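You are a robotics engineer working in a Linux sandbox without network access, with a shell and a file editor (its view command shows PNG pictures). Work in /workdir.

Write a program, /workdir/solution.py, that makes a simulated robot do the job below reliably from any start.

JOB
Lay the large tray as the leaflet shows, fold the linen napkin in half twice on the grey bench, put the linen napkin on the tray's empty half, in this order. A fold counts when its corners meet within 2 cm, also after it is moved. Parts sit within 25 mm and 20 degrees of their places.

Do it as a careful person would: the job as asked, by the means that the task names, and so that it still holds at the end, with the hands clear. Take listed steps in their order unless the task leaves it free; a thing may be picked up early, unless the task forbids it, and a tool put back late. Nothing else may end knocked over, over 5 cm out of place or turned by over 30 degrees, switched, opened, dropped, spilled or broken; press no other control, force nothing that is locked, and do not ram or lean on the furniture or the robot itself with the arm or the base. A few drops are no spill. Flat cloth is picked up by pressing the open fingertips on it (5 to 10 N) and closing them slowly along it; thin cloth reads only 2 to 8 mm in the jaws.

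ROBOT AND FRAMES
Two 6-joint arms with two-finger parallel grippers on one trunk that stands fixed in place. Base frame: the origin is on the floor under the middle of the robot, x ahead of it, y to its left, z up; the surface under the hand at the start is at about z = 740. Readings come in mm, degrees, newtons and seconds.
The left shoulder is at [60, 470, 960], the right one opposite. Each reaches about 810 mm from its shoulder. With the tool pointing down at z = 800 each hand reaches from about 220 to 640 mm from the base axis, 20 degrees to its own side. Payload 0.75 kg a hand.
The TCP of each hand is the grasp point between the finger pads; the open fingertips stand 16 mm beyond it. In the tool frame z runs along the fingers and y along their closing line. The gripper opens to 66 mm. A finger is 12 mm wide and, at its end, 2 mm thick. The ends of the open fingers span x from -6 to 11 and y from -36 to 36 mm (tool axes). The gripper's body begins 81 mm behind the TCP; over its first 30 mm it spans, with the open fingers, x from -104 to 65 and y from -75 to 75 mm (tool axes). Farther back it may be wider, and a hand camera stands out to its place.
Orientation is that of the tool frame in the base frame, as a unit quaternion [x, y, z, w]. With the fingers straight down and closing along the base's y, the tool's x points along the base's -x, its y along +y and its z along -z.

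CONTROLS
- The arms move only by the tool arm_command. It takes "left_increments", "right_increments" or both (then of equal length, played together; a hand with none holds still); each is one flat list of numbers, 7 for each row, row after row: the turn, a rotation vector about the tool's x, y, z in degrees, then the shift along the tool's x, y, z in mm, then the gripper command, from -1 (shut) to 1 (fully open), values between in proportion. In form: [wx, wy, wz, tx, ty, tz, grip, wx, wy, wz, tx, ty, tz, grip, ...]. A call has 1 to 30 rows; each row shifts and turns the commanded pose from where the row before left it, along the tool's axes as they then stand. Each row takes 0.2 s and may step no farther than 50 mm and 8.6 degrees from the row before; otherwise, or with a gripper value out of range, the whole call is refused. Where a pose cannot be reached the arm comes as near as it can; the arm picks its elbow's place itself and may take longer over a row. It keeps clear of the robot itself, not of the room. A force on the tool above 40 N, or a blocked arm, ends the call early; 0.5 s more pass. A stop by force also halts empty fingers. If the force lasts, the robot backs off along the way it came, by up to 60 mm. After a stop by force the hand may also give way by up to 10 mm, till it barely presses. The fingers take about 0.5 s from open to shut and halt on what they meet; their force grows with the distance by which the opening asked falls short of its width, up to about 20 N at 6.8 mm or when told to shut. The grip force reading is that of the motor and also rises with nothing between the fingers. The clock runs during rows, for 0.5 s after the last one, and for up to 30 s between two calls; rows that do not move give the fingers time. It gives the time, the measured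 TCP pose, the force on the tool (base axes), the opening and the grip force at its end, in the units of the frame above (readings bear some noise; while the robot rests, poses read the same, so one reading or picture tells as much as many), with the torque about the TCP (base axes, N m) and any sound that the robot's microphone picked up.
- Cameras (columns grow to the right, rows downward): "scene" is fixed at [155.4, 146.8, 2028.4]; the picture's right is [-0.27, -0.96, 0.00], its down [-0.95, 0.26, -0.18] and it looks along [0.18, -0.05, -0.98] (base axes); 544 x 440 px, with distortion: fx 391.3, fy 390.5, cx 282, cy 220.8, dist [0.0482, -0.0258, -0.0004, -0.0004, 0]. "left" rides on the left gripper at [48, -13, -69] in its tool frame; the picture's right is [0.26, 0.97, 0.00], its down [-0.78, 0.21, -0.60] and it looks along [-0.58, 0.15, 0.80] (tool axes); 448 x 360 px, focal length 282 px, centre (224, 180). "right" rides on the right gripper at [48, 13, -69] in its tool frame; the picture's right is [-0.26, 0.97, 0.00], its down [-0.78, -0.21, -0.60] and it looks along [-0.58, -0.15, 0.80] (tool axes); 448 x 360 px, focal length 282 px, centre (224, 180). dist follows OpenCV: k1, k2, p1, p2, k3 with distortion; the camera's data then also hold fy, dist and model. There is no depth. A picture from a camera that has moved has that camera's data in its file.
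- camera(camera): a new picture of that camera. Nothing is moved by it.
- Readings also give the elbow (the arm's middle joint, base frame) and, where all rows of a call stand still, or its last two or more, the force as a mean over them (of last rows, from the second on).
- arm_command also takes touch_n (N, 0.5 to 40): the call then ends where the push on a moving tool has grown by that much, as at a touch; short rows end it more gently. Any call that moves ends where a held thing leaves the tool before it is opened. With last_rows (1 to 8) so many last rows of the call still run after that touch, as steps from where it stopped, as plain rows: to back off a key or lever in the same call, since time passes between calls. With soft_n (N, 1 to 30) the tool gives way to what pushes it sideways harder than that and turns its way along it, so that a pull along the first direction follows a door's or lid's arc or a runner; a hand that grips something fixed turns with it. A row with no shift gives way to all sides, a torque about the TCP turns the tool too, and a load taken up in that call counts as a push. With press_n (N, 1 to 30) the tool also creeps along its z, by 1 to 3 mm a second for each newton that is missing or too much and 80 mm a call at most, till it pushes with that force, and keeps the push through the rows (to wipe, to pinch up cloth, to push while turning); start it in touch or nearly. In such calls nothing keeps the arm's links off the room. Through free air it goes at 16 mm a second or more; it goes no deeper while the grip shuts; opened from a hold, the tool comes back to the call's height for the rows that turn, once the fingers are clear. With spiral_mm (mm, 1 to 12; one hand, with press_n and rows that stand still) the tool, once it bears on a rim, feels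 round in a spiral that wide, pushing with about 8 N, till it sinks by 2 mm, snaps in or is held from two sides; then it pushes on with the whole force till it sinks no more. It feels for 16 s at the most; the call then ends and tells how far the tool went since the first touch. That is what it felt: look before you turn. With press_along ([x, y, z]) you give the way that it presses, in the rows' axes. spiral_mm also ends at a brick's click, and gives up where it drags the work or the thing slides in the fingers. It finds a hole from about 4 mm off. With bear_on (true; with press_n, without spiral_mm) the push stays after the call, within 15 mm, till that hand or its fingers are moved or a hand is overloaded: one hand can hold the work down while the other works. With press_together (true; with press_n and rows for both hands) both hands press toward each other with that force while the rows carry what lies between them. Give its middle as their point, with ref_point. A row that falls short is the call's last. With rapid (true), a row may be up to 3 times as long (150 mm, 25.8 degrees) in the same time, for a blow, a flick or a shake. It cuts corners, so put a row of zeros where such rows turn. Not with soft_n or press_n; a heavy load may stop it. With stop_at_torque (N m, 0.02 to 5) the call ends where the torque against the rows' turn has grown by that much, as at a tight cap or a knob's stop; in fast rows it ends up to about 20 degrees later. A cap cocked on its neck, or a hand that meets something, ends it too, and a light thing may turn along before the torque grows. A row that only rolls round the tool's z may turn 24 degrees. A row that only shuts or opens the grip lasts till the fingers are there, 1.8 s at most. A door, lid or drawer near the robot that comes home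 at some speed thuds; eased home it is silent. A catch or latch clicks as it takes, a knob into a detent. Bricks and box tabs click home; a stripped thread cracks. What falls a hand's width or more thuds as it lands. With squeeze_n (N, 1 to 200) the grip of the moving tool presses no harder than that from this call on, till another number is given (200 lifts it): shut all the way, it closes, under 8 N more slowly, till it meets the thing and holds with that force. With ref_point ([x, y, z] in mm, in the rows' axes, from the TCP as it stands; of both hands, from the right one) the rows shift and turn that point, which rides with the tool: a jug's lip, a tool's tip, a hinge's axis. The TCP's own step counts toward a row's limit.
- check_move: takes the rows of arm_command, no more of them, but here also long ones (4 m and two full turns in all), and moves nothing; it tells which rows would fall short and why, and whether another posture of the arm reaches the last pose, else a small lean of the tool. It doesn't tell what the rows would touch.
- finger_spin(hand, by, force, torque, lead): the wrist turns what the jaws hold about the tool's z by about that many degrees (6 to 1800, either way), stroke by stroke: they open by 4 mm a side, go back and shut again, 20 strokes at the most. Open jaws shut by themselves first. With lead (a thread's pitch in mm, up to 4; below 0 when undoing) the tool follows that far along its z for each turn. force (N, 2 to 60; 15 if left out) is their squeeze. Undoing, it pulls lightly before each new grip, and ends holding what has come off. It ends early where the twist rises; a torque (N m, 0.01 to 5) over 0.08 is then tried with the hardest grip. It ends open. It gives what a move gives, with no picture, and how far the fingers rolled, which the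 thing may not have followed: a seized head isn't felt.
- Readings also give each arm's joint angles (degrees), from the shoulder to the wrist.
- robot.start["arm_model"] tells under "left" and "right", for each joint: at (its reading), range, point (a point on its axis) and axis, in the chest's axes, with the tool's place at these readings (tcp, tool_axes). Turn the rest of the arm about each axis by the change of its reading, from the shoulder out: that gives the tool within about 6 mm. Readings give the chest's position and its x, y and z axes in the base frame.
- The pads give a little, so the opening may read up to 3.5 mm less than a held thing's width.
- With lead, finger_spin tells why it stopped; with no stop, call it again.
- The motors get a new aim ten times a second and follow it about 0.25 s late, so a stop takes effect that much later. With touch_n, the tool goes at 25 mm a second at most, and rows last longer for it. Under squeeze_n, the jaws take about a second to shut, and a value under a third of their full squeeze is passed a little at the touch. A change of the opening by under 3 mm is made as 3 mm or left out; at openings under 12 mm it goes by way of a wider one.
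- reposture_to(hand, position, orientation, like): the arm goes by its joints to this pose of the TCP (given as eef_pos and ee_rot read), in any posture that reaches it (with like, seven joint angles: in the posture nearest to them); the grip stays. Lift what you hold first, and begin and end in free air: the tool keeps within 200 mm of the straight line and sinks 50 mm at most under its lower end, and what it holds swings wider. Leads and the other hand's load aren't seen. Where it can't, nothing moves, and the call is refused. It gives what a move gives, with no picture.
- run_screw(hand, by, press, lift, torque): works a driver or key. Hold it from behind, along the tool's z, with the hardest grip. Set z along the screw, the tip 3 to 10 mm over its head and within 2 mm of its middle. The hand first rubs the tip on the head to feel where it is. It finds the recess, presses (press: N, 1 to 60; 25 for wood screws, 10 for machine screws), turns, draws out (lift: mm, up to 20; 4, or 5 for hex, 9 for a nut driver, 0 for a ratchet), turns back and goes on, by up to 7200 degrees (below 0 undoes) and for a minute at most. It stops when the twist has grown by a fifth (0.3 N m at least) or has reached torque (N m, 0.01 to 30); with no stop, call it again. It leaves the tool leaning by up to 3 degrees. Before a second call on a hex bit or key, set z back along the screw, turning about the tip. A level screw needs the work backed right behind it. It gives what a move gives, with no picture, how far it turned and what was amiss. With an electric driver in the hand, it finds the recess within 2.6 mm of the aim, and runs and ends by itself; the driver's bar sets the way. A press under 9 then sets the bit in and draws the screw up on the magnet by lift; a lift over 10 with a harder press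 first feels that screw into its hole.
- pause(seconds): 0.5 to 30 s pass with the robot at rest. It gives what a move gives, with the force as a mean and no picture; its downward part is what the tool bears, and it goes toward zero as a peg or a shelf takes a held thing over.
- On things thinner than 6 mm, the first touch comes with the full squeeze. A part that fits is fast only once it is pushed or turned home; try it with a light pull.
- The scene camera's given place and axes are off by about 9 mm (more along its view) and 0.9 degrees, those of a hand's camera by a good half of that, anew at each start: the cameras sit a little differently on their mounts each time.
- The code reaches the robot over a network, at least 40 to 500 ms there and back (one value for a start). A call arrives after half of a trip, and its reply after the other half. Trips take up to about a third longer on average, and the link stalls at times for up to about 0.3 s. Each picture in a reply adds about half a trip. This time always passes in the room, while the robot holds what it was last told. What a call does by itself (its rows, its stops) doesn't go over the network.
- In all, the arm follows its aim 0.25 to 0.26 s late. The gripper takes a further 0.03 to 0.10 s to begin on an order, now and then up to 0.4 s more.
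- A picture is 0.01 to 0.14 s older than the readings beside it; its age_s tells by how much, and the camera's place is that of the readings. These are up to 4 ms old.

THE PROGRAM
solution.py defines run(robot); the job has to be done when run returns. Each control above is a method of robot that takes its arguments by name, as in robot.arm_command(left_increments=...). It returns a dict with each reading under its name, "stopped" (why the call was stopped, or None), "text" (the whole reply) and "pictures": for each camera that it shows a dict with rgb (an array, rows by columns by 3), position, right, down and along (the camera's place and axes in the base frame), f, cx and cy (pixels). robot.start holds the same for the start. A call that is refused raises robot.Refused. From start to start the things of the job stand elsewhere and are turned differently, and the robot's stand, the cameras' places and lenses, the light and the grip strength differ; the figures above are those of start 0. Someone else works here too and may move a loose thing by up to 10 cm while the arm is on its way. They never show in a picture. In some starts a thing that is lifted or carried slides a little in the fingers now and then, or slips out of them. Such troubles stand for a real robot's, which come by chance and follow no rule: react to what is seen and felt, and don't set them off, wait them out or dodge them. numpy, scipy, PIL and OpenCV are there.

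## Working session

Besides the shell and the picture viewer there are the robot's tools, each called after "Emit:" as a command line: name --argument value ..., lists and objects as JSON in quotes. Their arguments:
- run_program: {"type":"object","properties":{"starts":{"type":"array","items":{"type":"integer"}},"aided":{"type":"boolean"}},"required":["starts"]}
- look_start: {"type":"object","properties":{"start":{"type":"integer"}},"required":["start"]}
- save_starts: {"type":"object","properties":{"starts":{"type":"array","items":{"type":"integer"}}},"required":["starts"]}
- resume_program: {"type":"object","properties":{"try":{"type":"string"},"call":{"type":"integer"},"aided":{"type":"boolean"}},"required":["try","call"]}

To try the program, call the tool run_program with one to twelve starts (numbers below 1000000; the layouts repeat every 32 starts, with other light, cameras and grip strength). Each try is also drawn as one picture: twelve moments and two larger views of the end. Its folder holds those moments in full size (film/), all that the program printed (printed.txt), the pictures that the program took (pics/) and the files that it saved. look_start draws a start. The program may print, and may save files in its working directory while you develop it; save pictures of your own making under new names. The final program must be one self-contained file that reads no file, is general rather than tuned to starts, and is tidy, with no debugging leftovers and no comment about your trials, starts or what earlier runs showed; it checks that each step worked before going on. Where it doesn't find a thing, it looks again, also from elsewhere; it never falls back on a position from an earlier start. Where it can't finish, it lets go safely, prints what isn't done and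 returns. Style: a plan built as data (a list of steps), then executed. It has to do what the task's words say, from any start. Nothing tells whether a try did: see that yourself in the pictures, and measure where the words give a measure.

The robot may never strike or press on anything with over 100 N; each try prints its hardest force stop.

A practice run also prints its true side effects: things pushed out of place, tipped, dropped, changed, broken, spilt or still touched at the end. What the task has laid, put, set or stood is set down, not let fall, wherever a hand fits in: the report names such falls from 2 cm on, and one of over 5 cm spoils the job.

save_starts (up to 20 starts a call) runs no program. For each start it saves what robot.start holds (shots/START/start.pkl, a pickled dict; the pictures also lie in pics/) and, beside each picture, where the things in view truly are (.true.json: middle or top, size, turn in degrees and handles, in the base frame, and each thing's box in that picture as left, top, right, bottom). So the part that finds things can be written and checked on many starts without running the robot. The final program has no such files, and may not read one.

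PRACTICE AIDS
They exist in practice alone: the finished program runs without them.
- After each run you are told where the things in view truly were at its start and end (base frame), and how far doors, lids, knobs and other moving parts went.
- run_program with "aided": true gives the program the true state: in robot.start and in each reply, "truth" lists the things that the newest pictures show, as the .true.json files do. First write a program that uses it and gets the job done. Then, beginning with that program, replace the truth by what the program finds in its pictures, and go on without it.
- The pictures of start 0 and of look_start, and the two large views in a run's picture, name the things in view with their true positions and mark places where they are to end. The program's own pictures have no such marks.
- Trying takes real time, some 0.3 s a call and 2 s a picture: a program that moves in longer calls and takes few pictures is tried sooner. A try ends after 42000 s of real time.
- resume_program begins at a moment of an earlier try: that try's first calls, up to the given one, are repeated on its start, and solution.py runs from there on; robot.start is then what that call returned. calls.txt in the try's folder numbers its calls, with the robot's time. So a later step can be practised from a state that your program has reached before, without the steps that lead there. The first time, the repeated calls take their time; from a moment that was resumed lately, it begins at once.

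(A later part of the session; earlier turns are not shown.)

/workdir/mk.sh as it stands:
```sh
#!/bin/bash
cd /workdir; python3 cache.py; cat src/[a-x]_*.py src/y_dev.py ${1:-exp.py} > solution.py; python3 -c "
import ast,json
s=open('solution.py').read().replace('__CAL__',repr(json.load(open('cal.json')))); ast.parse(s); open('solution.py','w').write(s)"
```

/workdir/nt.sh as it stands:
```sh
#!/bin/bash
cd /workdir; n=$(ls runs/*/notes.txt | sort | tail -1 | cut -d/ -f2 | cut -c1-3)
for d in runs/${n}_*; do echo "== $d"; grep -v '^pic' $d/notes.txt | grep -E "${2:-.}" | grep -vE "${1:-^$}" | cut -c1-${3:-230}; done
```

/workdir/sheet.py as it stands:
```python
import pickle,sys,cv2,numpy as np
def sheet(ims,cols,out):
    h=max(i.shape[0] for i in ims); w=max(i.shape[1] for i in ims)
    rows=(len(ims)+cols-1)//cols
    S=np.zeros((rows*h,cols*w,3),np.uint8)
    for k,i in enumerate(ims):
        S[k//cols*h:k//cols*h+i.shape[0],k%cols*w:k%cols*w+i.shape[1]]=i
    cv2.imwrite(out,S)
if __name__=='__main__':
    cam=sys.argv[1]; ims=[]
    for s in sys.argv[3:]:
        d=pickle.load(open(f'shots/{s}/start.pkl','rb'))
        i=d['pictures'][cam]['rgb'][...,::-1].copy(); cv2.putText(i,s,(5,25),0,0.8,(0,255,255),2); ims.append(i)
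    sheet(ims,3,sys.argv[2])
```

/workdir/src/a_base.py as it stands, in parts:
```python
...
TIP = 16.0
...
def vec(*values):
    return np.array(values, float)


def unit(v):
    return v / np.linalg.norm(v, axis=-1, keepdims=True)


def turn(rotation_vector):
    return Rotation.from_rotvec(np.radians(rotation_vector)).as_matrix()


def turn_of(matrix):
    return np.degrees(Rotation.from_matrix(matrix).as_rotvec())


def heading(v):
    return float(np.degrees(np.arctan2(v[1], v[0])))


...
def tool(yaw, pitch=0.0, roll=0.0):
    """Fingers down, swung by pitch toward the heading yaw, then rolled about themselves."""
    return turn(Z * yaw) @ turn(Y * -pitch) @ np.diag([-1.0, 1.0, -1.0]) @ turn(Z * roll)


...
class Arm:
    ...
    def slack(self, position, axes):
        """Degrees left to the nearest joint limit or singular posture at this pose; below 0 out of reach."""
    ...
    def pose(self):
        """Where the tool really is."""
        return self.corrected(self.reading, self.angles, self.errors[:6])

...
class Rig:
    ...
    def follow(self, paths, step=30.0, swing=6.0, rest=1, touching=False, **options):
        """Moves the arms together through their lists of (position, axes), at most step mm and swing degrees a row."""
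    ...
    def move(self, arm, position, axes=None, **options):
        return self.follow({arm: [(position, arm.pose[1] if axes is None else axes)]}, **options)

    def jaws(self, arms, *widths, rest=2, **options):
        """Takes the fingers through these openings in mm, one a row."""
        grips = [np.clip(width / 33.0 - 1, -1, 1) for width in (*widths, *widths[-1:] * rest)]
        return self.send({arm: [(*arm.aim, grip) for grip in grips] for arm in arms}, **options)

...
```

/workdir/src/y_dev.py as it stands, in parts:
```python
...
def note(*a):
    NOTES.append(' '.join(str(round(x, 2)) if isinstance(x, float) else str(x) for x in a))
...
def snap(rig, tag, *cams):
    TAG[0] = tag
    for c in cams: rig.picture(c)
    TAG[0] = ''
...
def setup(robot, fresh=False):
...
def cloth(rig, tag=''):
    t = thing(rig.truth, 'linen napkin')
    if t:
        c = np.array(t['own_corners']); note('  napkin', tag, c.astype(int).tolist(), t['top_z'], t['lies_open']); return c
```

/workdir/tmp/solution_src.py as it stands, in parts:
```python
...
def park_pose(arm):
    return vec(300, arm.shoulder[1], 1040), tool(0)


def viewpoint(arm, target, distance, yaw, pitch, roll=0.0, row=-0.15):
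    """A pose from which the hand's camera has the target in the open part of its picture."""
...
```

```bash
cd /workdir && cat src/b_see.py src/c_cal.py src/y_dev.py
```

```text
def grid(centre, reach, cell, z):
    xs, ys = (np.arange(-r, r + cell / 2, cell) + c for c, r in zip(centre[:2], np.broadcast_to(reach, 2)))
    return np.stack([*np.meshgrid(xs, ys, indexing="ij"), np.full((len(xs), len(ys)), z)], -1)


def bench_grey(view):
    """The colour that the bare bench has in this view."""
    seen = sample(view.rgb, view.project(grid((560, 0), (300, 500), 8.0, BENCH_Z))).reshape(-1, 3)
    seen = seen[np.isfinite(seen[:, 0])]
    seen = seen[(seen.max(1) < 1.45 * seen.min(1)) & (seen.min(1) > 55)]
    return np.percentile(seen, 35, axis=0)


def square(centre, yaw, side=NAPKIN_SIDE):
    return centre + polar(yaw + vec(45, 135, 225, 315)) * side / np.sqrt(2)


def match(evidence, points, outline, yaws, ring=20.0):
    """Place and turn at which the evidence best fills an outline and leaves a ring around it empty."""
    cell = points[1, 0, 0] - points[0, 0, 0]
    half = int((np.linalg.norm(outline[:, :2], axis=1).max() + ring) / cell) + 2
    best = -np.inf, None, None
    for yaw in yaws:
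        inside = np.zeros((2 * half + 1,) * 2, np.uint8)
        cv2.fillPoly(inside, [np.int32(((outline @ turn(Z * yaw).T)[:, 1::-1] / cell + half) * 16)], 1, shift=4)
        around = (ndimage.distance_transform_edt(1 - inside) * cell <= ring) & (inside == 0)
        kernel = (inside / inside.sum() - around / around.sum()) / 2
        score = cv2.filter2D(evidence.astype(np.float32), -1, kernel.astype(np.float32), borderType=cv2.BORDER_CONSTANT)
        index = np.unravel_index(score.argmax(), score.shape)
        if score[index] > best[0]:
            best = score[index], points[index], yaw
    return best


def along(corners, count):
    """Points on the sides of a polygon, and the directions that lead out of it there."""
    ends = np.roll(corners, -1, axis=0)
    t = np.linspace(0.04, 0.96, count)[:, None, None]
    points = (corners * (1 - t) + ends * t).transpose(1, 0, 2).reshape(-1, 3)
    return points, np.repeat(unit(ends - corners), count, axis=0)


def find_edges(view, image, points, tangents, reach, least):
    """Looks across a counter-clockwise outline for where the image falls off most steeply toward the outside."""
    pixels = view.project(points)
    ahead = unit(view.project(points + tangents) - pixels + 1e-9)
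    normals = np.stack([-ahead[:, 1], ahead[:, 0]], 1)
    offsets = np.arange(-reach - 1, reach + 1.01, 0.25)
    profile = sample(image, pixels[:, None] + offsets[:, None] * normals[:, None])
    fall = np.nan_to_num(profile[:, :-8] - profile[:, 8:])
    peak = fall.argmax(1)
    good = (fall.max(1) > least) & (peak > 0) & (peak < fall.shape[1] - 1)
    return pixels + offsets[4:-4][peak, None] * normals, normals, good


def whiteness(view, stripe=11):
    """Brightness relative to the bench; NaN where the dark robot hides the view."""
    level = cv2.GaussianBlur((view.rgb / bench_grey(view)).mean(2), (0, 0), 0.7)
    level = cv2.morphologyEx(level, cv2.MORPH_CLOSE, cv2.getStructuringElement(cv2.MORPH_ELLIPSE, (stripe, stripe)))
    level[ndimage.binary_dilation(level < 0.55, iterations=2)] = np.nan
    return level


def napkin_edges(view, centre=(480, 0), reach=(330, 560)):
    """Finds the napkin lying open. Returns its middle, its turn and its edges in the picture, or None."""
    level = whiteness(view)
    points = grid(centre, np.add(reach, 220), 5.0, BENCH_Z)
    evidence = np.nan_to_num(np.clip((sample(level, view.project(points)) - 1.22) / 0.12, -1, 1))
    score, middle, yaw = match(evidence, points, square(np.zeros(3), 0), range(-45, 45, 3))
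    if score < 0.4:
        return None
    outline, tangents = along(square(middle, yaw), 30)
    change = np.zeros(6)
    pixel = view.lens[0, 0] / np.linalg.norm(view.origin - middle)
    for reach in (max(4, 22 * pixel), max(3, 8 * pixel), 2):
        edges, normals, good = find_edges(view.shifted(change), np.minimum(level, 1.5), outline, tangents, reach, 0.1)

        def misfit(x):
            return np.r_[((view.shifted(x).project(outline) - edges) * normals).sum(1)[good], x[:3] / 30, x[3:] / 4]
        change = least_squares(misfit, change, loss="soft_l1", f_scale=0.4).x
    good &= np.abs(((view.shifted(change).project(outline) - edges) * normals).sum(1)) < 1
    if np.sort(good.reshape(4, -1).sum(1))[1] < 6 or good.sum() < 45:
        return None
    return dict(middle=middle, yaw=yaw, edges=edges, normals=normals, good=good, score=score)


def park_pose(arm):
    return vec(300, arm.shoulder[1], 1040), tool(0)


def viewpoint(arm, target, distance, yaw, pitch, roll=0.0, row=-0.15):
    """A pose from which the hand's camera has the target in the open part of its picture."""
    toward = heading(target - arm.shoulder)
    for lean in range(0, 50, 5):
        axes = turn(-np.cross(Z, polar(toward)) * lean) @ tool(yaw, pitch, roll)
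        sight = axes @ unit(arm.mount[1] @ vec(0, row, 1))
        position = target - sight * distance - axes @ arm.mount[0]
        if arm.slack(position, axes) > 6:
            return position, axes
    return None


def fit_calibration(rig, sightings, middle, yaw):
    """Joint offsets, camera mounts and the scene camera's place, from pictures of the napkin lying still."""
    spread = np.r_[np.tile([0.7, 0.3, 0.3, 2.5, 1.5, 3, 5, 5, 5, 0.4, 0.4, 0.4], 2), 6, 6, 10, 0.6, 0.6, 0.6]

    def misfits(x):
        result = []
        for arm, view, q, found in sightings:
            if arm is None:
                view = view.shifted(x[24:30])
            else:
                view = arm.calibrated(view, q, x[:12] if arm is rig.left else x[12:24])
            quarter = round((found["yaw"] - yaw) / 90) * 90
            outline = along(square(middle + vec(x[30], x[31], 0.5), yaw + x[32] + quarter), 30)[0]
            result.append(((view.project(outline) - found["edges"]) * found["normals"]).sum(1)[found["good"]])
        return result

    x = least_squares(lambda x: np.concatenate([*misfits(x), x[:30] / spread]), np.zeros(33), loss="soft_l1").x
    return x, [np.sqrt(np.mean(m ** 2)) for m in misfits(x)]


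def calibrate(rig):
    rig.follow({arm: [park_pose(arm)] for arm in rig.arms})
    scene = rig.picture("scene")
    found = napkin_edges(scene)
    middle, yaw = found["middle"], found["yaw"]
    sightings = [(None, scene, None, found)]
    for arm in rig.arms:
        toward = heading(middle - arm.shoulder)
        for swing, pitch, roll in ((0, 28, 0), (60, 0, 0), (0, 0, 0), (-60, 0, 0)):
            pose = viewpoint(arm, middle, 400, toward + swing * arm.side, pitch, roll)
            if pose is None:
                continue
            rig.move(arm, *pose, rest=4)
            view = rig.picture(arm.name)
            found = napkin_edges(view, middle, 60)
            if found:
                sightings.append((arm, view, arm.angles, found))
        rig.move(arm, *park_pose(arm))
    x, misfit = fit_calibration(rig, sightings, middle, yaw)
    rig.left.errors, rig.right.errors, rig.scene_error = x[:12], x[12:24], x[24:30]
    note("calibration", x, np.round(misfit, 2).tolist())
    return middle + vec(x[30], x[31], 0), yaw + x[32]


import pickle, traceback
np.set_printoptions(precision=1, suppress=True, linewidth=220)
LOG = []; NOTES = []; TAG = ['']
def note(*a):
    NOTES.append(' '.join(str(round(x, 2)) if isinstance(x, float) else str(x) for x in a))
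def thing(truth, name):
    return next((t for t in truth or [] if t['name'] == name), None)
def _picture(self, name):
    r = self.robot.camera(camera=name); pic = r['pictures'][name]; self.truth = r.get('truth')
    LOG.append(dict(tag=TAG[0], cam=name, pic=pic, truth=self.truth, scene_error=self.scene_error.copy(), arms={a.name: copy.deepcopy(a.__dict__) for a in self.arms}))
    note('pic', len(LOG) - 1, name, TAG[0])
    return View(pic)
Rig.picture = _picture
def snap(rig, tag, *cams):
    TAG[0] = tag
    for c in cams: rig.picture(c)
    TAG[0] = ''
def show(rig, tag, *arms):
    for a in arms:
        note(f"{tag} {a.name[0]} t={rig.reply['time_s']} pos {a.pose[0]} lag {a.aim[0] - a.reading[0]} {turn_of(a.aim[1] @ a.reading[1].T)} F {a.force} w {a.width} g {rig.reply[a.name + '_finger_force']} stop {rig.reply['stopped']}")
def dev(main):
    def run(robot):
        try: main(robot)
        except Exception: NOTES.append(traceback.format_exc()); print('CRASH', traceback.format_exc()[-300:])
        pickle.dump(LOG, open('log.pkl', 'wb')); open('notes.txt', 'w').write('\n'.join(NOTES) + '\n')
    return run
def key(robot): return str(np.round(robot.start['pictures']['scene']['position'][:2]).astype(int).tolist())
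CAL = __CAL__
def setup(robot, fresh=False):
    rig = Rig(robot); k = key(robot)
    if k in CAL and not fresh:
        x = np.array(CAL[k]['x']); rig.left.errors, rig.right.errors, rig.scene_error = x[:12], x[12:24], x[24:30]
        rig.truth = robot.start.get('truth'); rig.start_no = CAL[k]['start']
    else:
        calibrate(rig); rig.start_no = -1
        note('CAL', k, [round(float(v), 3) for v in np.r_[rig.left.errors, rig.right.errors, rig.scene_error]])
    return rig
def cloth(rig, tag=''):
    t = thing(rig.truth, 'linen napkin')
    if t:
        c = np.array(t['own_corners']); note('  napkin', tag, c.astype(int).tolist(), t['top_z'], t['lies_open']); return c
```

```bash
cd /workdir && cat exp.py dv.py vw.py cache.py
```

```text
def tip_pose(point, R):
    return point - R @ vec(6 if R[2, 0] < -0.05 else 0, 0, TIP + 1.5), R
def reachable(a, point, yaw, roll=0):
    for pitch in range(0, 50, 3):
        if a.slack(*tip_pose(point, tool(yaw, pitch, roll))) > 3: return pitch
def pinch(rig, grips, opening, force=7):
    poses = {a: tip_pose(*g) for a, g in grips.items()}
    for a in poses: a.grip = opening / 33 - 1
    for h, step in ((90, 30), (35, 15), (12, 8), (4, 5)):
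        rig.follow({a: [(p + Z * h, R)] for a, (p, R) in poses.items()}, step=step)
    for a, (p, R) in poses.items(): note('above', a.name, a.pose[0] - p, turn_of(R.T @ a.pose[1]))
    rig.follow({a: [(p - Z * 3, R)] for a, (p, R) in poses.items()}, step=5, touching=True)
    for a, (p, R) in poses.items():
        down = [float(v) for v in -a.aim[1][2]]
        rig.jaws([a], opening, press_n=force, press_along=down); note('press', a.name, a.pose[0] - p, turn_of(R.T @ a.pose[1]), a.force); snap(rig, 'press', a.name)
        rig.jaws([a], *np.arange(opening - 4, 12, -4), 0, press_n=force, press_along=down); note('shut', a.name, a.pose[0] - p, turn_of(R.T @ a.pose[1]), a.force, a.width); snap(rig, 'shut', a.name)
@dev
def run(robot):
    rig = setup(robot)
    variant = [1, 33, 65, 97, 129, 161].index(rig.start_no)
    rig.follow({a: [(vec(400, a.side * 250, 960), tool(-a.side * 30))] for a in rig.arms})
    c = cloth(rig)
    middle = c.mean(0); f = unit(c[3] - c[0]); l = np.cross(Z, f); yaw = heading(f)
    centre, opening, direction, follow = [(26, 28, 45, 90), (26, 28, 45, 0), (16, 40, 45, 90), (18, 26, 0, 0), (18, 26, 90, 0), (19, 21, 45, 90)][variant]
    grips = {}; inward = {}
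    for a in rig.arms:
        s = a.side; corner = middle + f * 140 + l * s * 140
        d = inward[a] = -polar(yaw + s * direction)
        point = corner + d * centre + {0: -l * s * 10, 90: -f * 10, 45: 0}[direction]
        ty = yaw + s * direction - s * 90
        pitch = reachable(a, point, ty); note('variant', variant, a.name, 'pitch', pitch)
        grips[a] = point, tool(ty, pitch), ty, pitch
    pinch(rig, {a: g[:2] for a, g in grips.items()}, opening)
    c = cloth(rig, 'pinched')
    def at(a, t):
        point, R, ty, pitch = grips[a]
        corner = c[0 if a is rig.left else 1]
        rel = point + inward[a] * opening / 2 - (middle + f * 140 + l * a.side * 140)
        end = at_height(corner - f * (rel @ f) + l * (rel @ l), BENCH_Z + 6)
        r = gap(end, point) / 2
        p = point + (end - point) * t + Z * r * 0.75 * (1 - abs(2 * t - 1) ** 1.7)
        return tip_pose(p, tool(ty - a.side * follow * min(1, t * 1.2), pitch * max(0, 1 - 1.3 * t) if follow else pitch * (1 - t * 0.5)))
    for ts in ((0.02, 0.06, 0.15), (0.25, 0.35, 0.5), (0.62, 0.75), (0.85, 0.94), (1,)):
        rig.follow({a: [at(a, t) for t in ts] for a in rig.arms}, step=12)
        note('fold', ts[-1], [(a.pose[0] - at(a, ts[-1])[0], a.width) for a in rig.arms])
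        if ts[-1] in (0.5, 1): snap(rig, f'fold{ts[-1]}', 'right'); cloth(rig)
    rig.jaws(rig.arms, 16, 24, 32); rig.follow({a: [(a.pose[0] + Z * 60, a.pose[1])] for a in rig.arms}, step=12)
    rig.move(rig.left, *park_pose(rig.left))
    rig.move(rig.right, *viewpoint(rig.right, middle - f * 70, 330, 20, 10)); snap(rig, 'end', 'right')
    c = cloth(rig, 'end'); note('RESULT', c[3] - c[0], c[2] - c[1])
import glob,sys,time
src=''.join(open(f).read() for f in sorted(glob.glob('src/[a-y]_*.py')))
src=src.replace('__CAL__','{}')
exec(compile(src,'solution_src','exec'))
open('tmp/solution_src.py','w').write(src)
from sheet import sheet
def load(run): return pickle.load(open(sorted(glob.glob(f'runs/{run}*'))[0]+'/log.pkl','rb'))
def arm_of(l,name=None):
    a=Arm.__new__(Arm); a.__dict__.update(l['arms'][name or l['cam']]); return a
def view_of(l):
    v=View(l['pic'])
    if l['cam']=='scene': return v.shifted(l['scene_error'])
    a=arm_of(l); return a.calibrated(v,a.angles,a.errors)
def canvas(v,sc=1):
    return cv2.resize(v.rgb[...,::-1].astype(np.uint8),None,fx=sc,fy=sc,interpolation=cv2.INTER_CUBIC)
def dots(im,px,col=(0,0,255),sc=1,r=1):
    for p in np.reshape(px,(-1,2)):
        if np.all(np.abs(p)<3000): cv2.circle(im,tuple(np.int32(((p+.5)*sc-.5)*16)),int(r*16),col,-1,cv2.LINE_AA,4)
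def last(n=None):
    n=n or sorted(glob.glob('runs/*/log.pkl'))[-1].split('/')[1][:3]
    return sorted(glob.glob(f'runs/{n}*'),key=lambda r:int(r.split('start')[1].split('_')[0]))
def logs(n=None): return [(r.split('start')[1],pickle.load(open(r+'/log.pkl','rb'))) for r in last(n) if glob.glob(r+'/log.pkl')]
def tile(l,sc,label=''):
    im=l['pic']['rgb'][...,::-1].copy()
    im=cv2.rotate(im,cv2.ROTATE_180) if l['cam']!='scene' else cv2.resize(im,(448,360),interpolation=cv2.INTER_AREA)
    im=cv2.resize(im,None,fx=sc,fy=sc,interpolation=cv2.INTER_AREA if sc<1 else cv2.INTER_CUBIC)
    cv2.putText(im,f"{label} {l['cam'][0]} {l['tag']}",(4,14),0,0.45,(0,255,255),1,cv2.LINE_AA); return im
# vw.py run|- starts|- cols scale sel...   sel: index, a:b, tag or tag/cam-letter
from dv import *
run,starts,cols,sc,*sel=sys.argv[1:]; ims=[]
for s,L in logs(None if run=='-' else run):
    if starts!='-' and s not in starts.split(','): continue
    idx=[]
    for q in sel or [':']:
        if ':' in q: a,b=q.split(':'); idx+=list(range(len(L)))[int(a) if a else None:int(b) if b else None]
        elif q.lstrip('-').isdigit(): idx.append(int(q)%len(L))
        else:
            t,c=(q.split('/')+[''])[:2]; idx+=[i for i,l in enumerate(L) if l['tag'].startswith(t) and l['cam'].startswith(c)]
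    ims+=[tile(L[i],float(sc),f'{s}:{i}') for i in sorted(set(idx))]
sheet(ims,int(cols),'tmp/a.png')
import glob,json,re,os
C=json.load(open('cal.json')) if os.path.exists('cal.json') else {}
for f in sorted(glob.glob('runs/*/notes.txt')):
    for l in open(f):
        m=re.match(r'CAL (\[.*?\]) (\[.*\])',l)
        if m: C[m[1]]=dict(x=json.loads(m[2]),start=int(f.split('start')[1].split('/')[0].split('_')[0]))
json.dump(C,open('cal.json','w'))
```

```bash
cd /workdir && ./nt.sh '^$' 'napkin|RESULT|shut|press|variant' 200; python3 vw.py - - 3 0.9 end; ls runs/010* | head -30
```

```text
== runs/010_start1
  napkin  [[305, 85, 740], [315, -195, 740], [595, -185, 740], [585, 95, 740]] 740.0 1.0
variant 0 left pitch 18
variant 0 right pitch 6
press left [ 2.1 -1.1  0.3] [-0.3 -0.6 -0.3] [ 1.6 -0.9  7.9]
shut left [ 2.7 -4.2  0.3] [-0.4 -1.  -0.2] [-5.1  3.3  9.8] 1.7
press right [ 0.4  0.7 -0.2] [ 0.1 -0.2  0. ] [-2.4 -1.1  8.9]
shut right [ 0.5  3.8 -0.1] [-0.  -0.6 -0.1] [-5.6 -2.2  9.5] 1.4
  napkin pinched [[341, 87, 740], [349, -193, 740], [583, -173, 740], [575, 82, 741]] 756.0 0.85
  napkin  [[331, 91, 740], [322, -189, 740], [487, -184, 817], [480, 71, 813]] 826.0 0.57
  napkin  [[306, 88, 740], [326, -191, 740], [395, -174, 747], [385, 58, 743]] 758.0 0.5
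  napkin end [[301, 95, 740], [326, -183, 740], [378, -160, 757], [388, 66, 747]] 758.0 0.49
RESULT [ 87. -29.   7.] [52. 23. 17.]
== runs/010_start129
  napkin  [[305, 85, 740], [315, -195, 740], [595, -185, 740], [585, 95, 740]] 740.0 1.0
variant 4 left pitch 24
variant 4 right pitch 6
press left [ 2.2 -2.1  0.3] [ 0.8 -0.8 -0.2] [-13.7  11.3   8.2]
shut left [ 5.2 -3.1  0.2] [ 1.  -1.5 -0.7] [-8.9  7.8  9.6] 1.5
press right [ 4.9  4.8 -1.3] [-0.9 -1.3 -0.1] [-11.4  -7.3   4.3]
shut right [ 6.7  7.6 -1.2] [-1.1 -2.1 -0.5] [-2.7 -1.3  9.1] 0.0
  napkin pinched [[320, 79, 740], [351, -199, 740], [625, -168, 740], [583, 83, 740]] 754.0 0.99
  napkin  [[275, 73, 740], [365, -192, 740], [596, -102, 759], [457, 71, 834]] 841.0 0.75
  napkin  [[224, 46, 740], [375, -190, 740], [509, -99, 741], [332, 55, 749]] 768.0 0.66
  napkin end [[225, 47, 740], [375, -190, 740], [509, -101, 743], [333, 53, 751]] 764.0 0.67
RESULT [108.   6.  11.] [134.  89.   3.]
== runs/010_start161
  napkin  [[305, 85, 740], [315, -195, 740], [595, -185, 740], [585, 95, 740]] 740.0 1.0
variant 5 left pitch 18
variant 5 right pitch 6
press left [ 1.2 -3.7 -0.7] [-0.  -0.7  0.3] [-12.6   9.8   7.7]
shut left [ 3.7 -7.3 -0.7] [-0.  -1.7  0.3] [-7.9  5.3  9.5] 0.4
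press right [ 1.7  2.5 -1.2] [-0.1 -0.7  0.3] [-8.9 -5.   7.1]
shut right [ 3.6  4.4 -1.2] [-0.  -1.4  0.2] [ 0.8  0.6 10.3] 1.3
  napkin pinched [[324, 84, 740], [334, -196, 740], [589, -170, 740], [581, 82, 740]] 751.0 0.96
  napkin  [[275, 70, 740], [356, -198, 740], [585, -115, 741], [471, 72, 831]] 843.0 0.79
  napkin  [[226, 43, 740], [372, -196, 740], [531, -91, 743], [361, 63, 750]] 764.0 0.7
  napkin end [[226, 43, 740], [372, -196, 740], [533, -90, 744], [356, 66, 753]] 763.0 0.72
RESULT [130.  23.  13.] [161. 106.   4.]
== runs/010_start33
  napkin  [[305, 85, 740], [315, -195, 740], [595, -185, 740], [585, 95, 740]] 740.0 1.0
variant 1 left pitch 18
variant 1 right pitch 6
press left [ 3.5 -1.1  1. ] [-0.5 -1.2  0.2] [-3.5  3.1  7.6]
shut left [ 4.2 -4.   0.5] [-0.2 -1.4  0.2] [-13.3   9.4  10. ] 1.6
press right [ 3.2  3.7 -1.2] [-0.1 -1.2 -0.2] [-8.3 -4.   6.2]
shut right [ 4.9  6.  -1.3] [ 0.1 -1.9 -0.2] [-3.6 -1.4  9.6] 1.4
  napkin pinched [[335, 82, 740], [350, -198, 740], [588, -171, 740], [579, 81, 740]] 756.0 0.88
  napkin  [[312, 81, 740], [323, -199, 740], [482, -180, 816], [473, 76, 815]] 829.0 0.59
  napkin  [[302, 79, 740], [320, -200, 740], [382, -179, 743], [372, 64, 746]] 757.0 0.51
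  napkin end [[302, 79, 740], [320, -200, 740], [375, -177, 757], [376, 65, 749]] 757.0 0.52
RESULT [ 74. -14.   9.] [55. 23. 17.]
== runs/010_start65
  napkin  [[305, 85, 740], [315, -195, 740], [595, -185, 740], [585, 95, 740]] 740.0 1.0
variant 2 left pitch 18
variant 2 right pitch 6
press left [ 2.7 -3.6 -0.9] [-0.1 -0.6  0.2] [-14.9  11.1   7.8]
shut left [ 3.  -9.5 -1. ] [ 0.1 -1.9  0.5] [-6.   3.7  9.6] 1.7
press right [ 1.4  0.9 -0.6] [-0.1 -0.6 -0.3] [-5.  -2.4  7.8]
shut right [ 1.8  6.5 -0.8] [-0.1 -1.3 -0.4] [-2.6  0.6 10. ] 1.5
  napkin pinched [[347, 81, 740], [363, -198, 740], [593, -163, 744], [576, 77, 740]] 754.0 0.85
  napkin  [[332, 83, 740], [342, -197, 740], [488, -173, 822], [479, 76, 820]] 828.0 0.55
  napkin  [[310, 80, 740], [341, -198, 740], [388, -172, 751], [384, 62, 753]] 761.0 0.48
  napkin end [[312, 76, 740], [339, -203, 740], [374, -176, 744], [374, 52, 762]] 767.0 0.48
RESULT [ 62. -24.  22.] [35. 27.  4.]
== runs/010_start97
  napkin  [[305, 85, 740], [315, -195, 740], [595, -185, 740], [585, 95, 740]] 740.0 1.0
variant 3 left pitch 24
variant 3 right pitch 6
press left [ 2.6 -2.8 -0.8] [-0.6 -0.6  0.3] [-15.9   9.1   7.1]
shut left [ 5.5 -4.7 -1. ] [-1.  -1.4  0.7] [-8.6  4.8  9.1] 0.0
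press right [ 1.8  1.4 -0.7] [ 0.4 -0.2 -0.2] [-2.2 -1.7  7.8]
shut right [ 3.3  3.1 -0.9] [ 0.9 -0.6 -0. ] [ 9.1  4.8 11. ] 1.2
  napkin pinched [[323, 82, 740], [337, -198, 740], [581, -181, 740], [601, 92, 740]] 754.0 0.99
  napkin  [[332, 89, 740], [283, -187, 740], [473, -189, 825], [588, 28, 744]] 830.0 0.82
  napkin  [[349, 93, 740], [237, -164, 740], [369, -197, 749], [554, -50, 740]] 770.0 0.74
  napkin end [[349, 93, 740], [237, -164, 740], [364, -194, 748], [560, -47, 740]] 768.0 0.75
RESULT [ 211. -140.    0.] [127. -30.   8.]
runs/010_start1:
calls.txt
film
film.png
log.pkl
notes.txt
pics
printed.txt
solution.py

runs/010_start129:
calls.txt
film
film.png
log.pkl
notes.txt
pics
printed.txt
solution.py

runs/010_start161:
calls.txt
film
film.png
log.pkl
notes.txt
pics
printed.txt
solution.py
```

View /workdir/tmp/a.png

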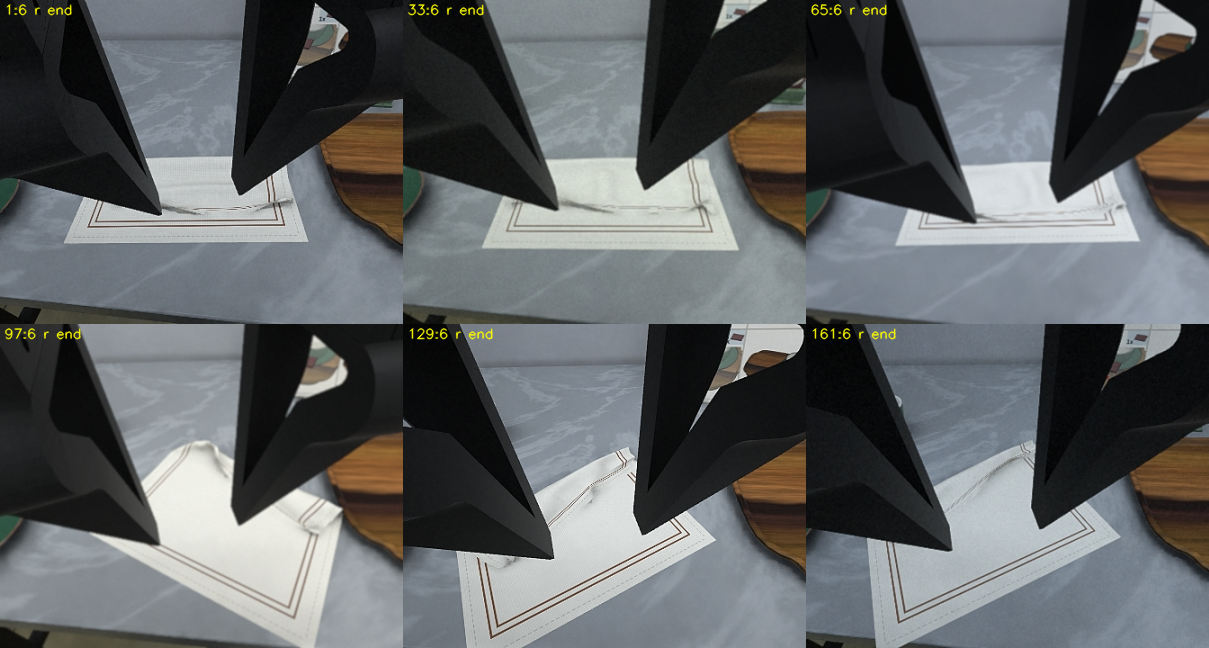

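View /workdir/start0/pics/000_scene.png

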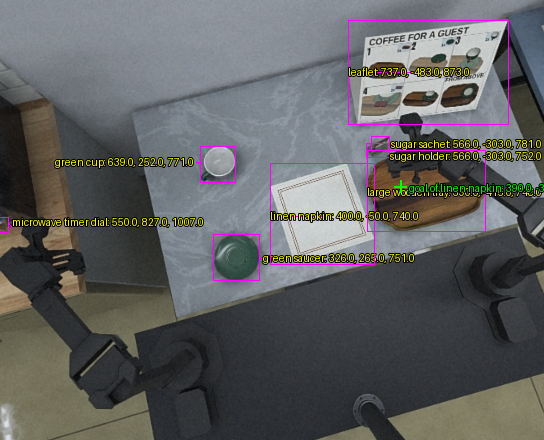

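```bash
cd /workdir && python3 vw.py - 1,65 4 1.0 press shut; cat runs/010_start1/calls.txt | cut -c1-200 | head -40; ls runs/010_start1/film
```

```text
1 3.6 s arm_command
2 6.3 s arm_command
3 8.0 s arm_command
4 9.5 s arm_command
5 10.8 s arm_command
6 12.1 s arm_command
7 13.4 s arm_command
8 13.6 s camera
9 16.9 s arm_command
10 17.1 s camera
11 18.6 s arm_command
12 18.8 s camera
13 21.8 s arm_command
14 21.9 s camera
15 24.1 s arm_command
16 27.0 s arm_command
17 27.2 s camera
18 29.4 s arm_command
19 31.5 s arm_command
20 32.9 s arm_command
21 33.1 s camera
22 35.1 s arm_command
23 37.0 s arm_command
24 42.5 s arm_command
25 47.5 s arm_command
26 47.6 s camera
00_0s.png
01_6s.png
02_12s.png
03_12s.png
04_17s.png
05_24s.png
06_29s.png
07_35s.png
08_42s.png
09_42s.png
10_48s.png
11_48s.png
```

View /workdir/tmp/a.png

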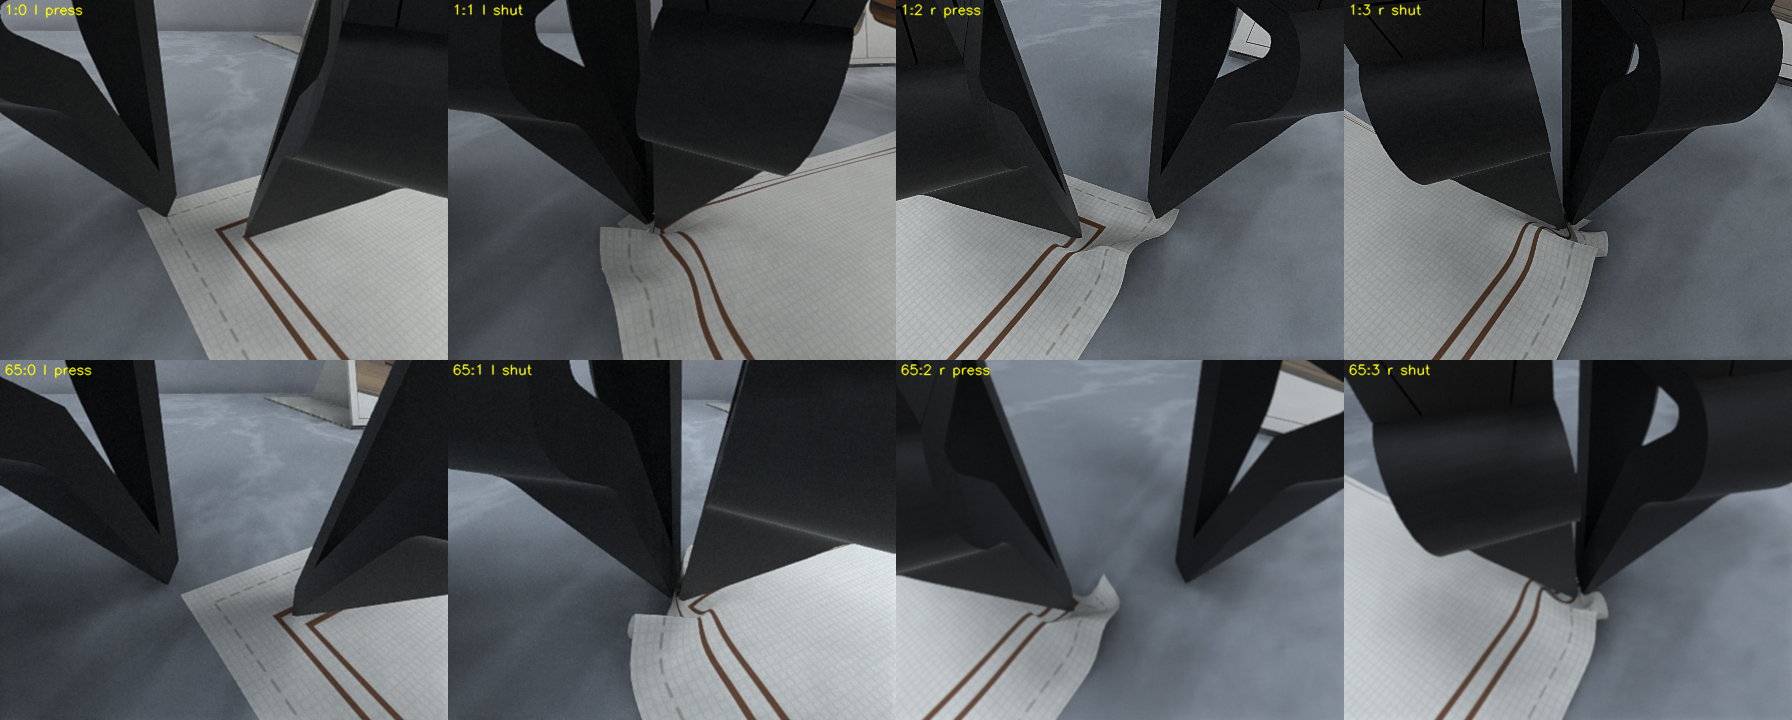

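```bash
cd /workdir
cat > exp.py <<'E'
def tip_pose(point, R):
    return point - R @ vec(6 if R[2, 0] < -0.05 else 0, 0, TIP + 1.5), R
def reachable(a, point, yaw, roll=0, least=0):
    for pitch in range(least, 50, 3):
        if a.slack(*tip_pose(point, tool(yaw, pitch, roll))) > 3: return pitch
def pinch(rig, grips, opening, force=7, together=True):
    poses = {a: tip_pose(*g) for a, g in grips.items()}
    for a in poses: a.grip = opening / 33 - 1
    for h, step in ((90, 30), (35, 15), (12, 8), (4, 5)):
        rig.follow({a: [(p + Z * h, R)] for a, (p, R) in poses.items()}, step=step)
    for a, (p, R) in poses.items(): note('above', a.name, a.pose[0] - p, turn_of(R.T @ a.pose[1]))
    rig.follow({a: [(p - Z * 3, R)] for a, (p, R) in poses.items()}, step=5, touching=True)
    for group in [list(poses)] if together else [[a] for a in poses]:
        down = [float(v) for v in -group[0].aim[1][2] * vec(1, 0, 1)]
        rig.jaws(group, opening, press_n=force, press_along=down)
        for a in group: p, R = poses[a]; note('press', a.name, a.pose[0] - p, turn_of(R.T @ a.pose[1]), a.force)
        note(rig.reply['text'][-300:].replace('\n', ' | '))
        rig.jaws(group, *np.arange(opening - 4, 12, -4), 0, press_n=force, press_along=down)
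        for a in group: p, R = poses[a]; note('shut', a.name, a.pose[0] - p, turn_of(R.T @ a.pose[1]), a.force, a.width); snap(rig, 'shut', a.name)
@dev
def run(robot):
    rig = setup(robot)
    variant = [1, 33, 65, 97, 129, 161].index(rig.start_no)
    rig.follow({a: [(vec(400, a.side * 250, 960), tool(-a.side * 60))] for a in rig.arms})
    c = cloth(rig)
    middle = c.mean(0); f = unit(c[3] - c[0]); l = np.cross(Z, f); yaw = heading(f)
    opening, inset, together, tilt, run_out = [(40, 15, 1, 30, 150), (40, 15, 0, 30, 150), (30, 12, 1, 30, 150), (50, 15, 1, 30, 150), (40, 10, 1, 0, 150), (34, 20, 1, 40, 190)][variant]
    points = {a: middle + l * a.side * (140 - inset) for a in rig.arms}
    pitch = max(reachable(a, points[a], yaw - a.side * 90, least=9) for a in rig.arms); note('variant', variant, 'pitch', pitch)
    grips = {a: (points[a], tool(yaw - a.side * 90, pitch)) for a in rig.arms}
    pinch(rig, grips, opening, together=together)
    cloth(rig, 'pinched')
    hang = 140 - opening / 2 + 8
    def at(a, ahead, up, lean):
        return tip_pose(points[a] + f * ahead + Z * up, turn(l * -lean) @ grips[a][1])
    end = 315 - middle[0]; top = end + run_out
    rig.follow({a: [at(a, 0, 15, 0), at(a, top, hang, tilt / 2)] for a in rig.arms}, step=12, rest=3)
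    snap(rig, 'hang', 'right'); cloth(rig, 'hang'); note([a.width for a in rig.arms])
    ts = np.linspace(0, 1, 9)[1:]
    rig.follow({a: [at(a, top - run_out * t, 5 + (hang - 5) * (1 - t ** 1.3), tilt * (1 + t) / 2) for t in ts] for a in rig.arms}, step=12)
    snap(rig, 'laid', 'right'); cloth(rig, 'laid'); note([(a.width, a.pose[0] - at(a, end, 5, tilt)[0]) for a in rig.arms])
    rig.jaws(rig.arms, 14); rig.follow({a: [at(a, end - 20, 12, tilt), at(a, end - 25, 70, tilt / 2)] for a in rig.arms}, step=10)
    rig.left.grip = rig.right.grip = 1
    rig.move(rig.left, *park_pose(rig.left))
    rig.move(rig.right, *viewpoint(rig.right, middle - f * 70, 330, 20, 10)); snap(rig, 'end', 'right')
    c = cloth(rig, 'end'); note('RESULT', c[3] - c[0], c[2] - c[1])
E
./mk.sh
```

```text
(no output)
```

Emit:
run_program --starts '[1,33,65,97,129,161]' --aided true

```text
start 1: the program ran to its end; ended at 36 s after 19 calls; force stops 1, the hardest at 45 N; side effects: none; picture: runs/011_start1/film.png
truly, at the start (base frame, mm): green saucer middle [337.0, 254.0, 751.0], turned -117.0 degrees; green cup middle [594.0, 213.0, 771.0], turned 32.0 degrees; sugar sachet middle [635.0, -357.0, 781.0], turned -95.0 degrees; linen napkin middle [450.0, -50.0, 740.0], its own corners [[305.0, 85.0, 740.0], [315.0, -195.0, 740.0], [595.0, -185.0, 740.0], [585.0, 95.0, 740.0]], 100% lying open; grey bench top [610.0, -150.0, 740.0], turned -90.0 degrees; tray's empty half top [440.0, -332.0, 748.0], turned -90.0 degrees; microwave timer dial middle [600.0, 827.0, 1007.0], turned to 0.0 degrees (shut 0.0, open 300.0); microwave power dial middle [600.0, 827.0, 1104.0], turned to 180.0 degrees (shut 0.0, open 180.0); large wooden tray middle [440.0,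 -415.0, 748.0], turned -90.0 degrees; sugar holder middle [635.0, -357.0, 752.0], turned -95.0 degrees; leaflet middle [806.0, -377.0, 873.0], turned -96.0 degrees
truly, at the end (base frame, mm): green saucer middle [337.0, 254.0, 751.0], turned -117.0 degrees; green cup middle [594.0, 213.0, 771.0], turned 32.0 degrees; sugar sachet middle [635.0, -357.0, 781.0], turned -95.0 degrees; linen napkin middle [456.0, -42.0, 740.0], its own corners [[325.0, 92.0, 740.0], [342.0, -187.0, 740.0], [585.0, -179.0, 740.0], [578.0, 101.0, 740.0]], 91% lying open; grey bench top [610.0, -150.0, 740.0], turned -90.0 degrees; tray's empty half top [440.0, -332.0, 748.0], turned -90.0 degrees; large wooden tray middle [440.0, -415.0, 748.0], turned -90.0 degrees; sugar holder middle [635.0, -357.0, 752.0], turned -95.0 degrees
truly, parts that move: microwave timer dial turns from 0 (shut) to 300 (open) degrees: 0 at the start, 0 to 0 on the way, 0 at the end; microwave power dial turns from 0 (shut) to 180 (open) degrees: 180 at the start, 180 to 180 on the way, 180 at the end

start 33: the program ran to its end; ended at 46 s after 21 calls; force stops 1, the hardest at 40 N; side effects: none; picture: runs/011_start33/film.png
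truly, at the start (base frame, mm): green saucer middle [337.0, 254.0, 751.0], turned -117.0 degrees; green cup middle [594.0, 213.0, 771.0], turned 32.0 degrees; sugar sachet middle [635.0, -357.0, 781.0], turned -95.0 degrees; linen napkin middle [450.0, -50.0, 740.0], its own corners [[305.0, 85.0, 740.0], [315.0, -195.0, 740.0], [595.0, -185.0, 740.0], [585.0, 95.0, 740.0]], 100% lying open; grey bench top [610.0, -150.0, 740.0], turned -90.0 degrees; tray's empty half top [440.0, -332.0, 748.0], turned -90.0 degrees; large wooden tray middle [440.0, -415.0, 748.0], turned -90.0 degrees; sugar holder middle [635.0, -357.0, 752.0], turned -95.0 degrees; leaflet middle [806.0, -377.0, 873.0], turned -96.0 degrees
truly, at the end (base frame, mm): green saucer middle [337.0, 254.0, 751.0], turned -117.0 degrees; green cup middle [594.0, 213.0, 771.0], turned 32.0 degrees; sugar sachet middle [635.0, -357.0, 781.0], turned -95.0 degrees; linen napkin middle [365.0, -56.0, 743.0], its own corners [[415.0, 88.0, 740.0], [431.0, -191.0, 740.0], [435.0, -193.0, 740.0], [426.0, 87.0, 740.0]], 46% lying open; grey bench top [610.0, -150.0, 740.0], turned -90.0 degrees; tray's empty half top [440.0, -332.0, 748.0], turned -90.0 degrees; large wooden tray middle [440.0, -415.0, 748.0], turned -90.0 degrees; sugar holder middle [635.0, -357.0, 752.0], turned -95.0 degrees

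start 65: the program ran to its end; ended at 33 s after 19 calls; force stops 1, the hardest at 40 N; side effects: none; picture: runs/011_start65/film.png
truly, at the start (base frame, mm): green saucer middle [337.0, 254.0, 751.0], turned -117.0 degrees; green cup middle [594.0, 213.0, 771.0], turned 32.0 degrees; sugar sachet middle [635.0, -357.0, 781.0], turned -95.0 degrees; linen napkin middle [450.0, -50.0, 740.0], its own corners [[305.0, 85.0, 740.0], [315.0, -195.0, 740.0], [595.0, -185.0, 740.0], [585.0, 95.0, 740.0]], 100% lying open; grey bench top [610.0, -150.0, 740.0], turned -90.0 degrees; tray's empty half top [440.0, -332.0, 748.0], turned -90.0 degrees; large wooden tray middle [440.0, -415.0, 748.0], turned -90.0 degrees; sugar holder middle [635.0, -357.0, 752.0], turned -95.0 degrees
truly, at the end (base frame, mm): green saucer middle [337.0, 254.0, 751.0], turned -117.0 degrees; green cup middle [594.0, 213.0, 771.0], turned 32.0 degrees; sugar sachet middle [635.0, -357.0, 781.0], turned -95.0 degrees; linen napkin middle [364.0, -52.0, 742.0], its own corners [[419.0, 92.0, 740.0], [437.0, -188.0, 740.0], [435.0, -188.0, 741.0], [418.0, 92.0, 742.0]], 45% lying open; grey bench top [610.0, -150.0, 740.0], turned -90.0 degrees; tray's empty half top [440.0, -332.0, 748.0], turned -90.0 degrees; large wooden tray middle [440.0, -415.0, 748.0], turned -90.0 degrees; sugar holder middle [635.0, -357.0, 752.0], turned -95.0 degrees

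start 97: the program ran to its end; ended at 44 s after 19 calls; force stops 1, the hardest at 46 N; side effects: none; picture: runs/011_start97/film.png
truly, at the start (base frame, mm): green saucer middle [337.0, 254.0, 751.0], turned -117.0 degrees; green cup middle [594.0, 213.0, 771.0], turned 32.0 degrees; sugar sachet middle [635.0, -357.0, 781.0], turned -95.0 degrees; linen napkin middle [450.0, -50.0, 740.0], its own corners [[305.0, 85.0, 740.0], [315.0, -195.0, 740.0], [595.0, -185.0, 740.0], [585.0, 95.0, 740.0]], 100% lying open; grey bench top [610.0, -150.0, 740.0], turned -90.0 degrees; tray's empty half top [440.0, -332.0, 748.0], turned -90.0 degrees
truly, at the end (base frame, mm): green saucer middle [337.0, 254.0, 751.0], turned -117.0 degrees; green cup middle [594.0, 213.0, 771.0], turned 32.0 degrees; sugar sachet middle [635.0, -357.0, 781.0], turned -95.0 degrees; linen napkin middle [400.0, -1.0, 745.0], its own corners [[406.0, 147.0, 743.0], [327.0, -117.0, 740.0], [550.0, -69.0, 740.0], [380.0, 152.0, 753.0]], 55% lying open; grey bench top [610.0, -150.0, 740.0], turned -90.0 degrees; tray's empty half top [440.0, -332.0, 748.0], turned -90.0 degrees; large wooden tray middle [440.0, -415.0, 748.0], turned -90.0 degrees; sugar holder middle [635.0, -357.0, 752.0], turned -95.0 degrees

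start 129: the program ran to its end; ended at 38 s after 19 calls; force stops 0; side effects: none; picture: runs/011_start129/film.png
truly, at the start (base frame, mm): green saucer middle [337.0, 254.0, 751.0], turned -117.0 degrees; green cup middle [594.0, 213.0, 771.0], turned 32.0 degrees; sugar sachet middle [635.0, -357.0, 781.0], turned -95.0 degrees; linen napkin middle [450.0, -50.0, 740.0], its own corners [[305.0, 85.0, 740.0], [315.0, -195.0, 740.0], [595.0, -185.0, 740.0], [585.0, 95.0, 740.0]], 100% lying open; grey bench top [610.0, -150.0, 740.0], turned -90.0 degrees; tray's empty half top [440.0, -332.0, 748.0], turned -90.0 degrees; large wooden tray middle [440.0, -415.0, 748.0], turned -90.0 degrees; sugar holder middle [635.0, -357.0, 752.0], turned -95.0 degrees
truly, at the end (base frame, mm): green saucer middle [337.0, 254.0, 751.0], turned -117.0 degrees; green cup middle [594.0, 213.0, 771.0], turned 32.0 degrees; sugar sachet middle [635.0, -357.0, 781.0], turned -95.0 degrees; linen napkin middle [412.0, -101.0, 748.0], its own corners [[336.0, 19.0, 740.0], [414.0, -238.0, 740.0], [410.0, -260.0, 768.0], [560.0, -28.0, 740.0]], 57% lying open; grey bench top [610.0, -150.0, 740.0], turned -90.0 degrees; tray's empty half top [440.0, -332.0, 748.0], turned -90.0 degrees; large wooden tray middle [440.0, -415.0, 748.0], turned -90.0 degrees

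start 161: the program ran to its end; ended at 33 s after 19 calls; force stops 1, the hardest at 53 N; side effects: none; picture: runs/011_start161/film.png
truly, at the start (base frame, mm): green saucer middle [337.0, 254.0, 751.0], turned -117.0 degrees; green cup middle [594.0, 213.0, 771.0], turned 32.0 degrees; sugar sachet middle [635.0, -357.0, 781.0], turned -95.0 degrees; linen napkin middle [450.0, -50.0, 740.0], its own corners [[305.0, 85.0, 740.0], [315.0, -195.0, 740.0], [595.0, -185.0, 740.0], [585.0, 95.0, 740.0]], 100% lying open; grey bench top [610.0, -150.0, 740.0], turned -90.0 degrees; tray's empty half top [440.0, -332.0, 748.0], turned -90.0 degrees; large wooden tray middle [440.0, -415.0, 748.0], turned -90.0 degrees; sugar holder middle [635.0, -357.0, 752.0], turned -95.0 degrees
truly, at the end (base frame, mm): green saucer middle [337.0, 254.0, 751.0], turned -117.0 degrees; green cup middle [594.0, 213.0, 771.0], turned 32.0 degrees; sugar sachet middle [635.0, -357.0, 781.0], turned -95.0 degrees; linen napkin middle [456.0, -36.0, 741.0], its own corners [[319.0, 102.0, 740.0], [327.0, -178.0, 740.0], [590.0, -177.0, 740.0], [590.0, 103.0, 740.0]], 98% lying open; grey bench top [610.0, -150.0, 740.0], turned -90.0 degrees; tray's empty half top [440.0, -332.0, 748.0], turned -90.0 degrees; large wooden tray middle [440.0, -415.0, 748.0], turned -90.0 degrees; sugar holder middle [635.0, -357.0, 752.0], turned -95.0 degrees
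```

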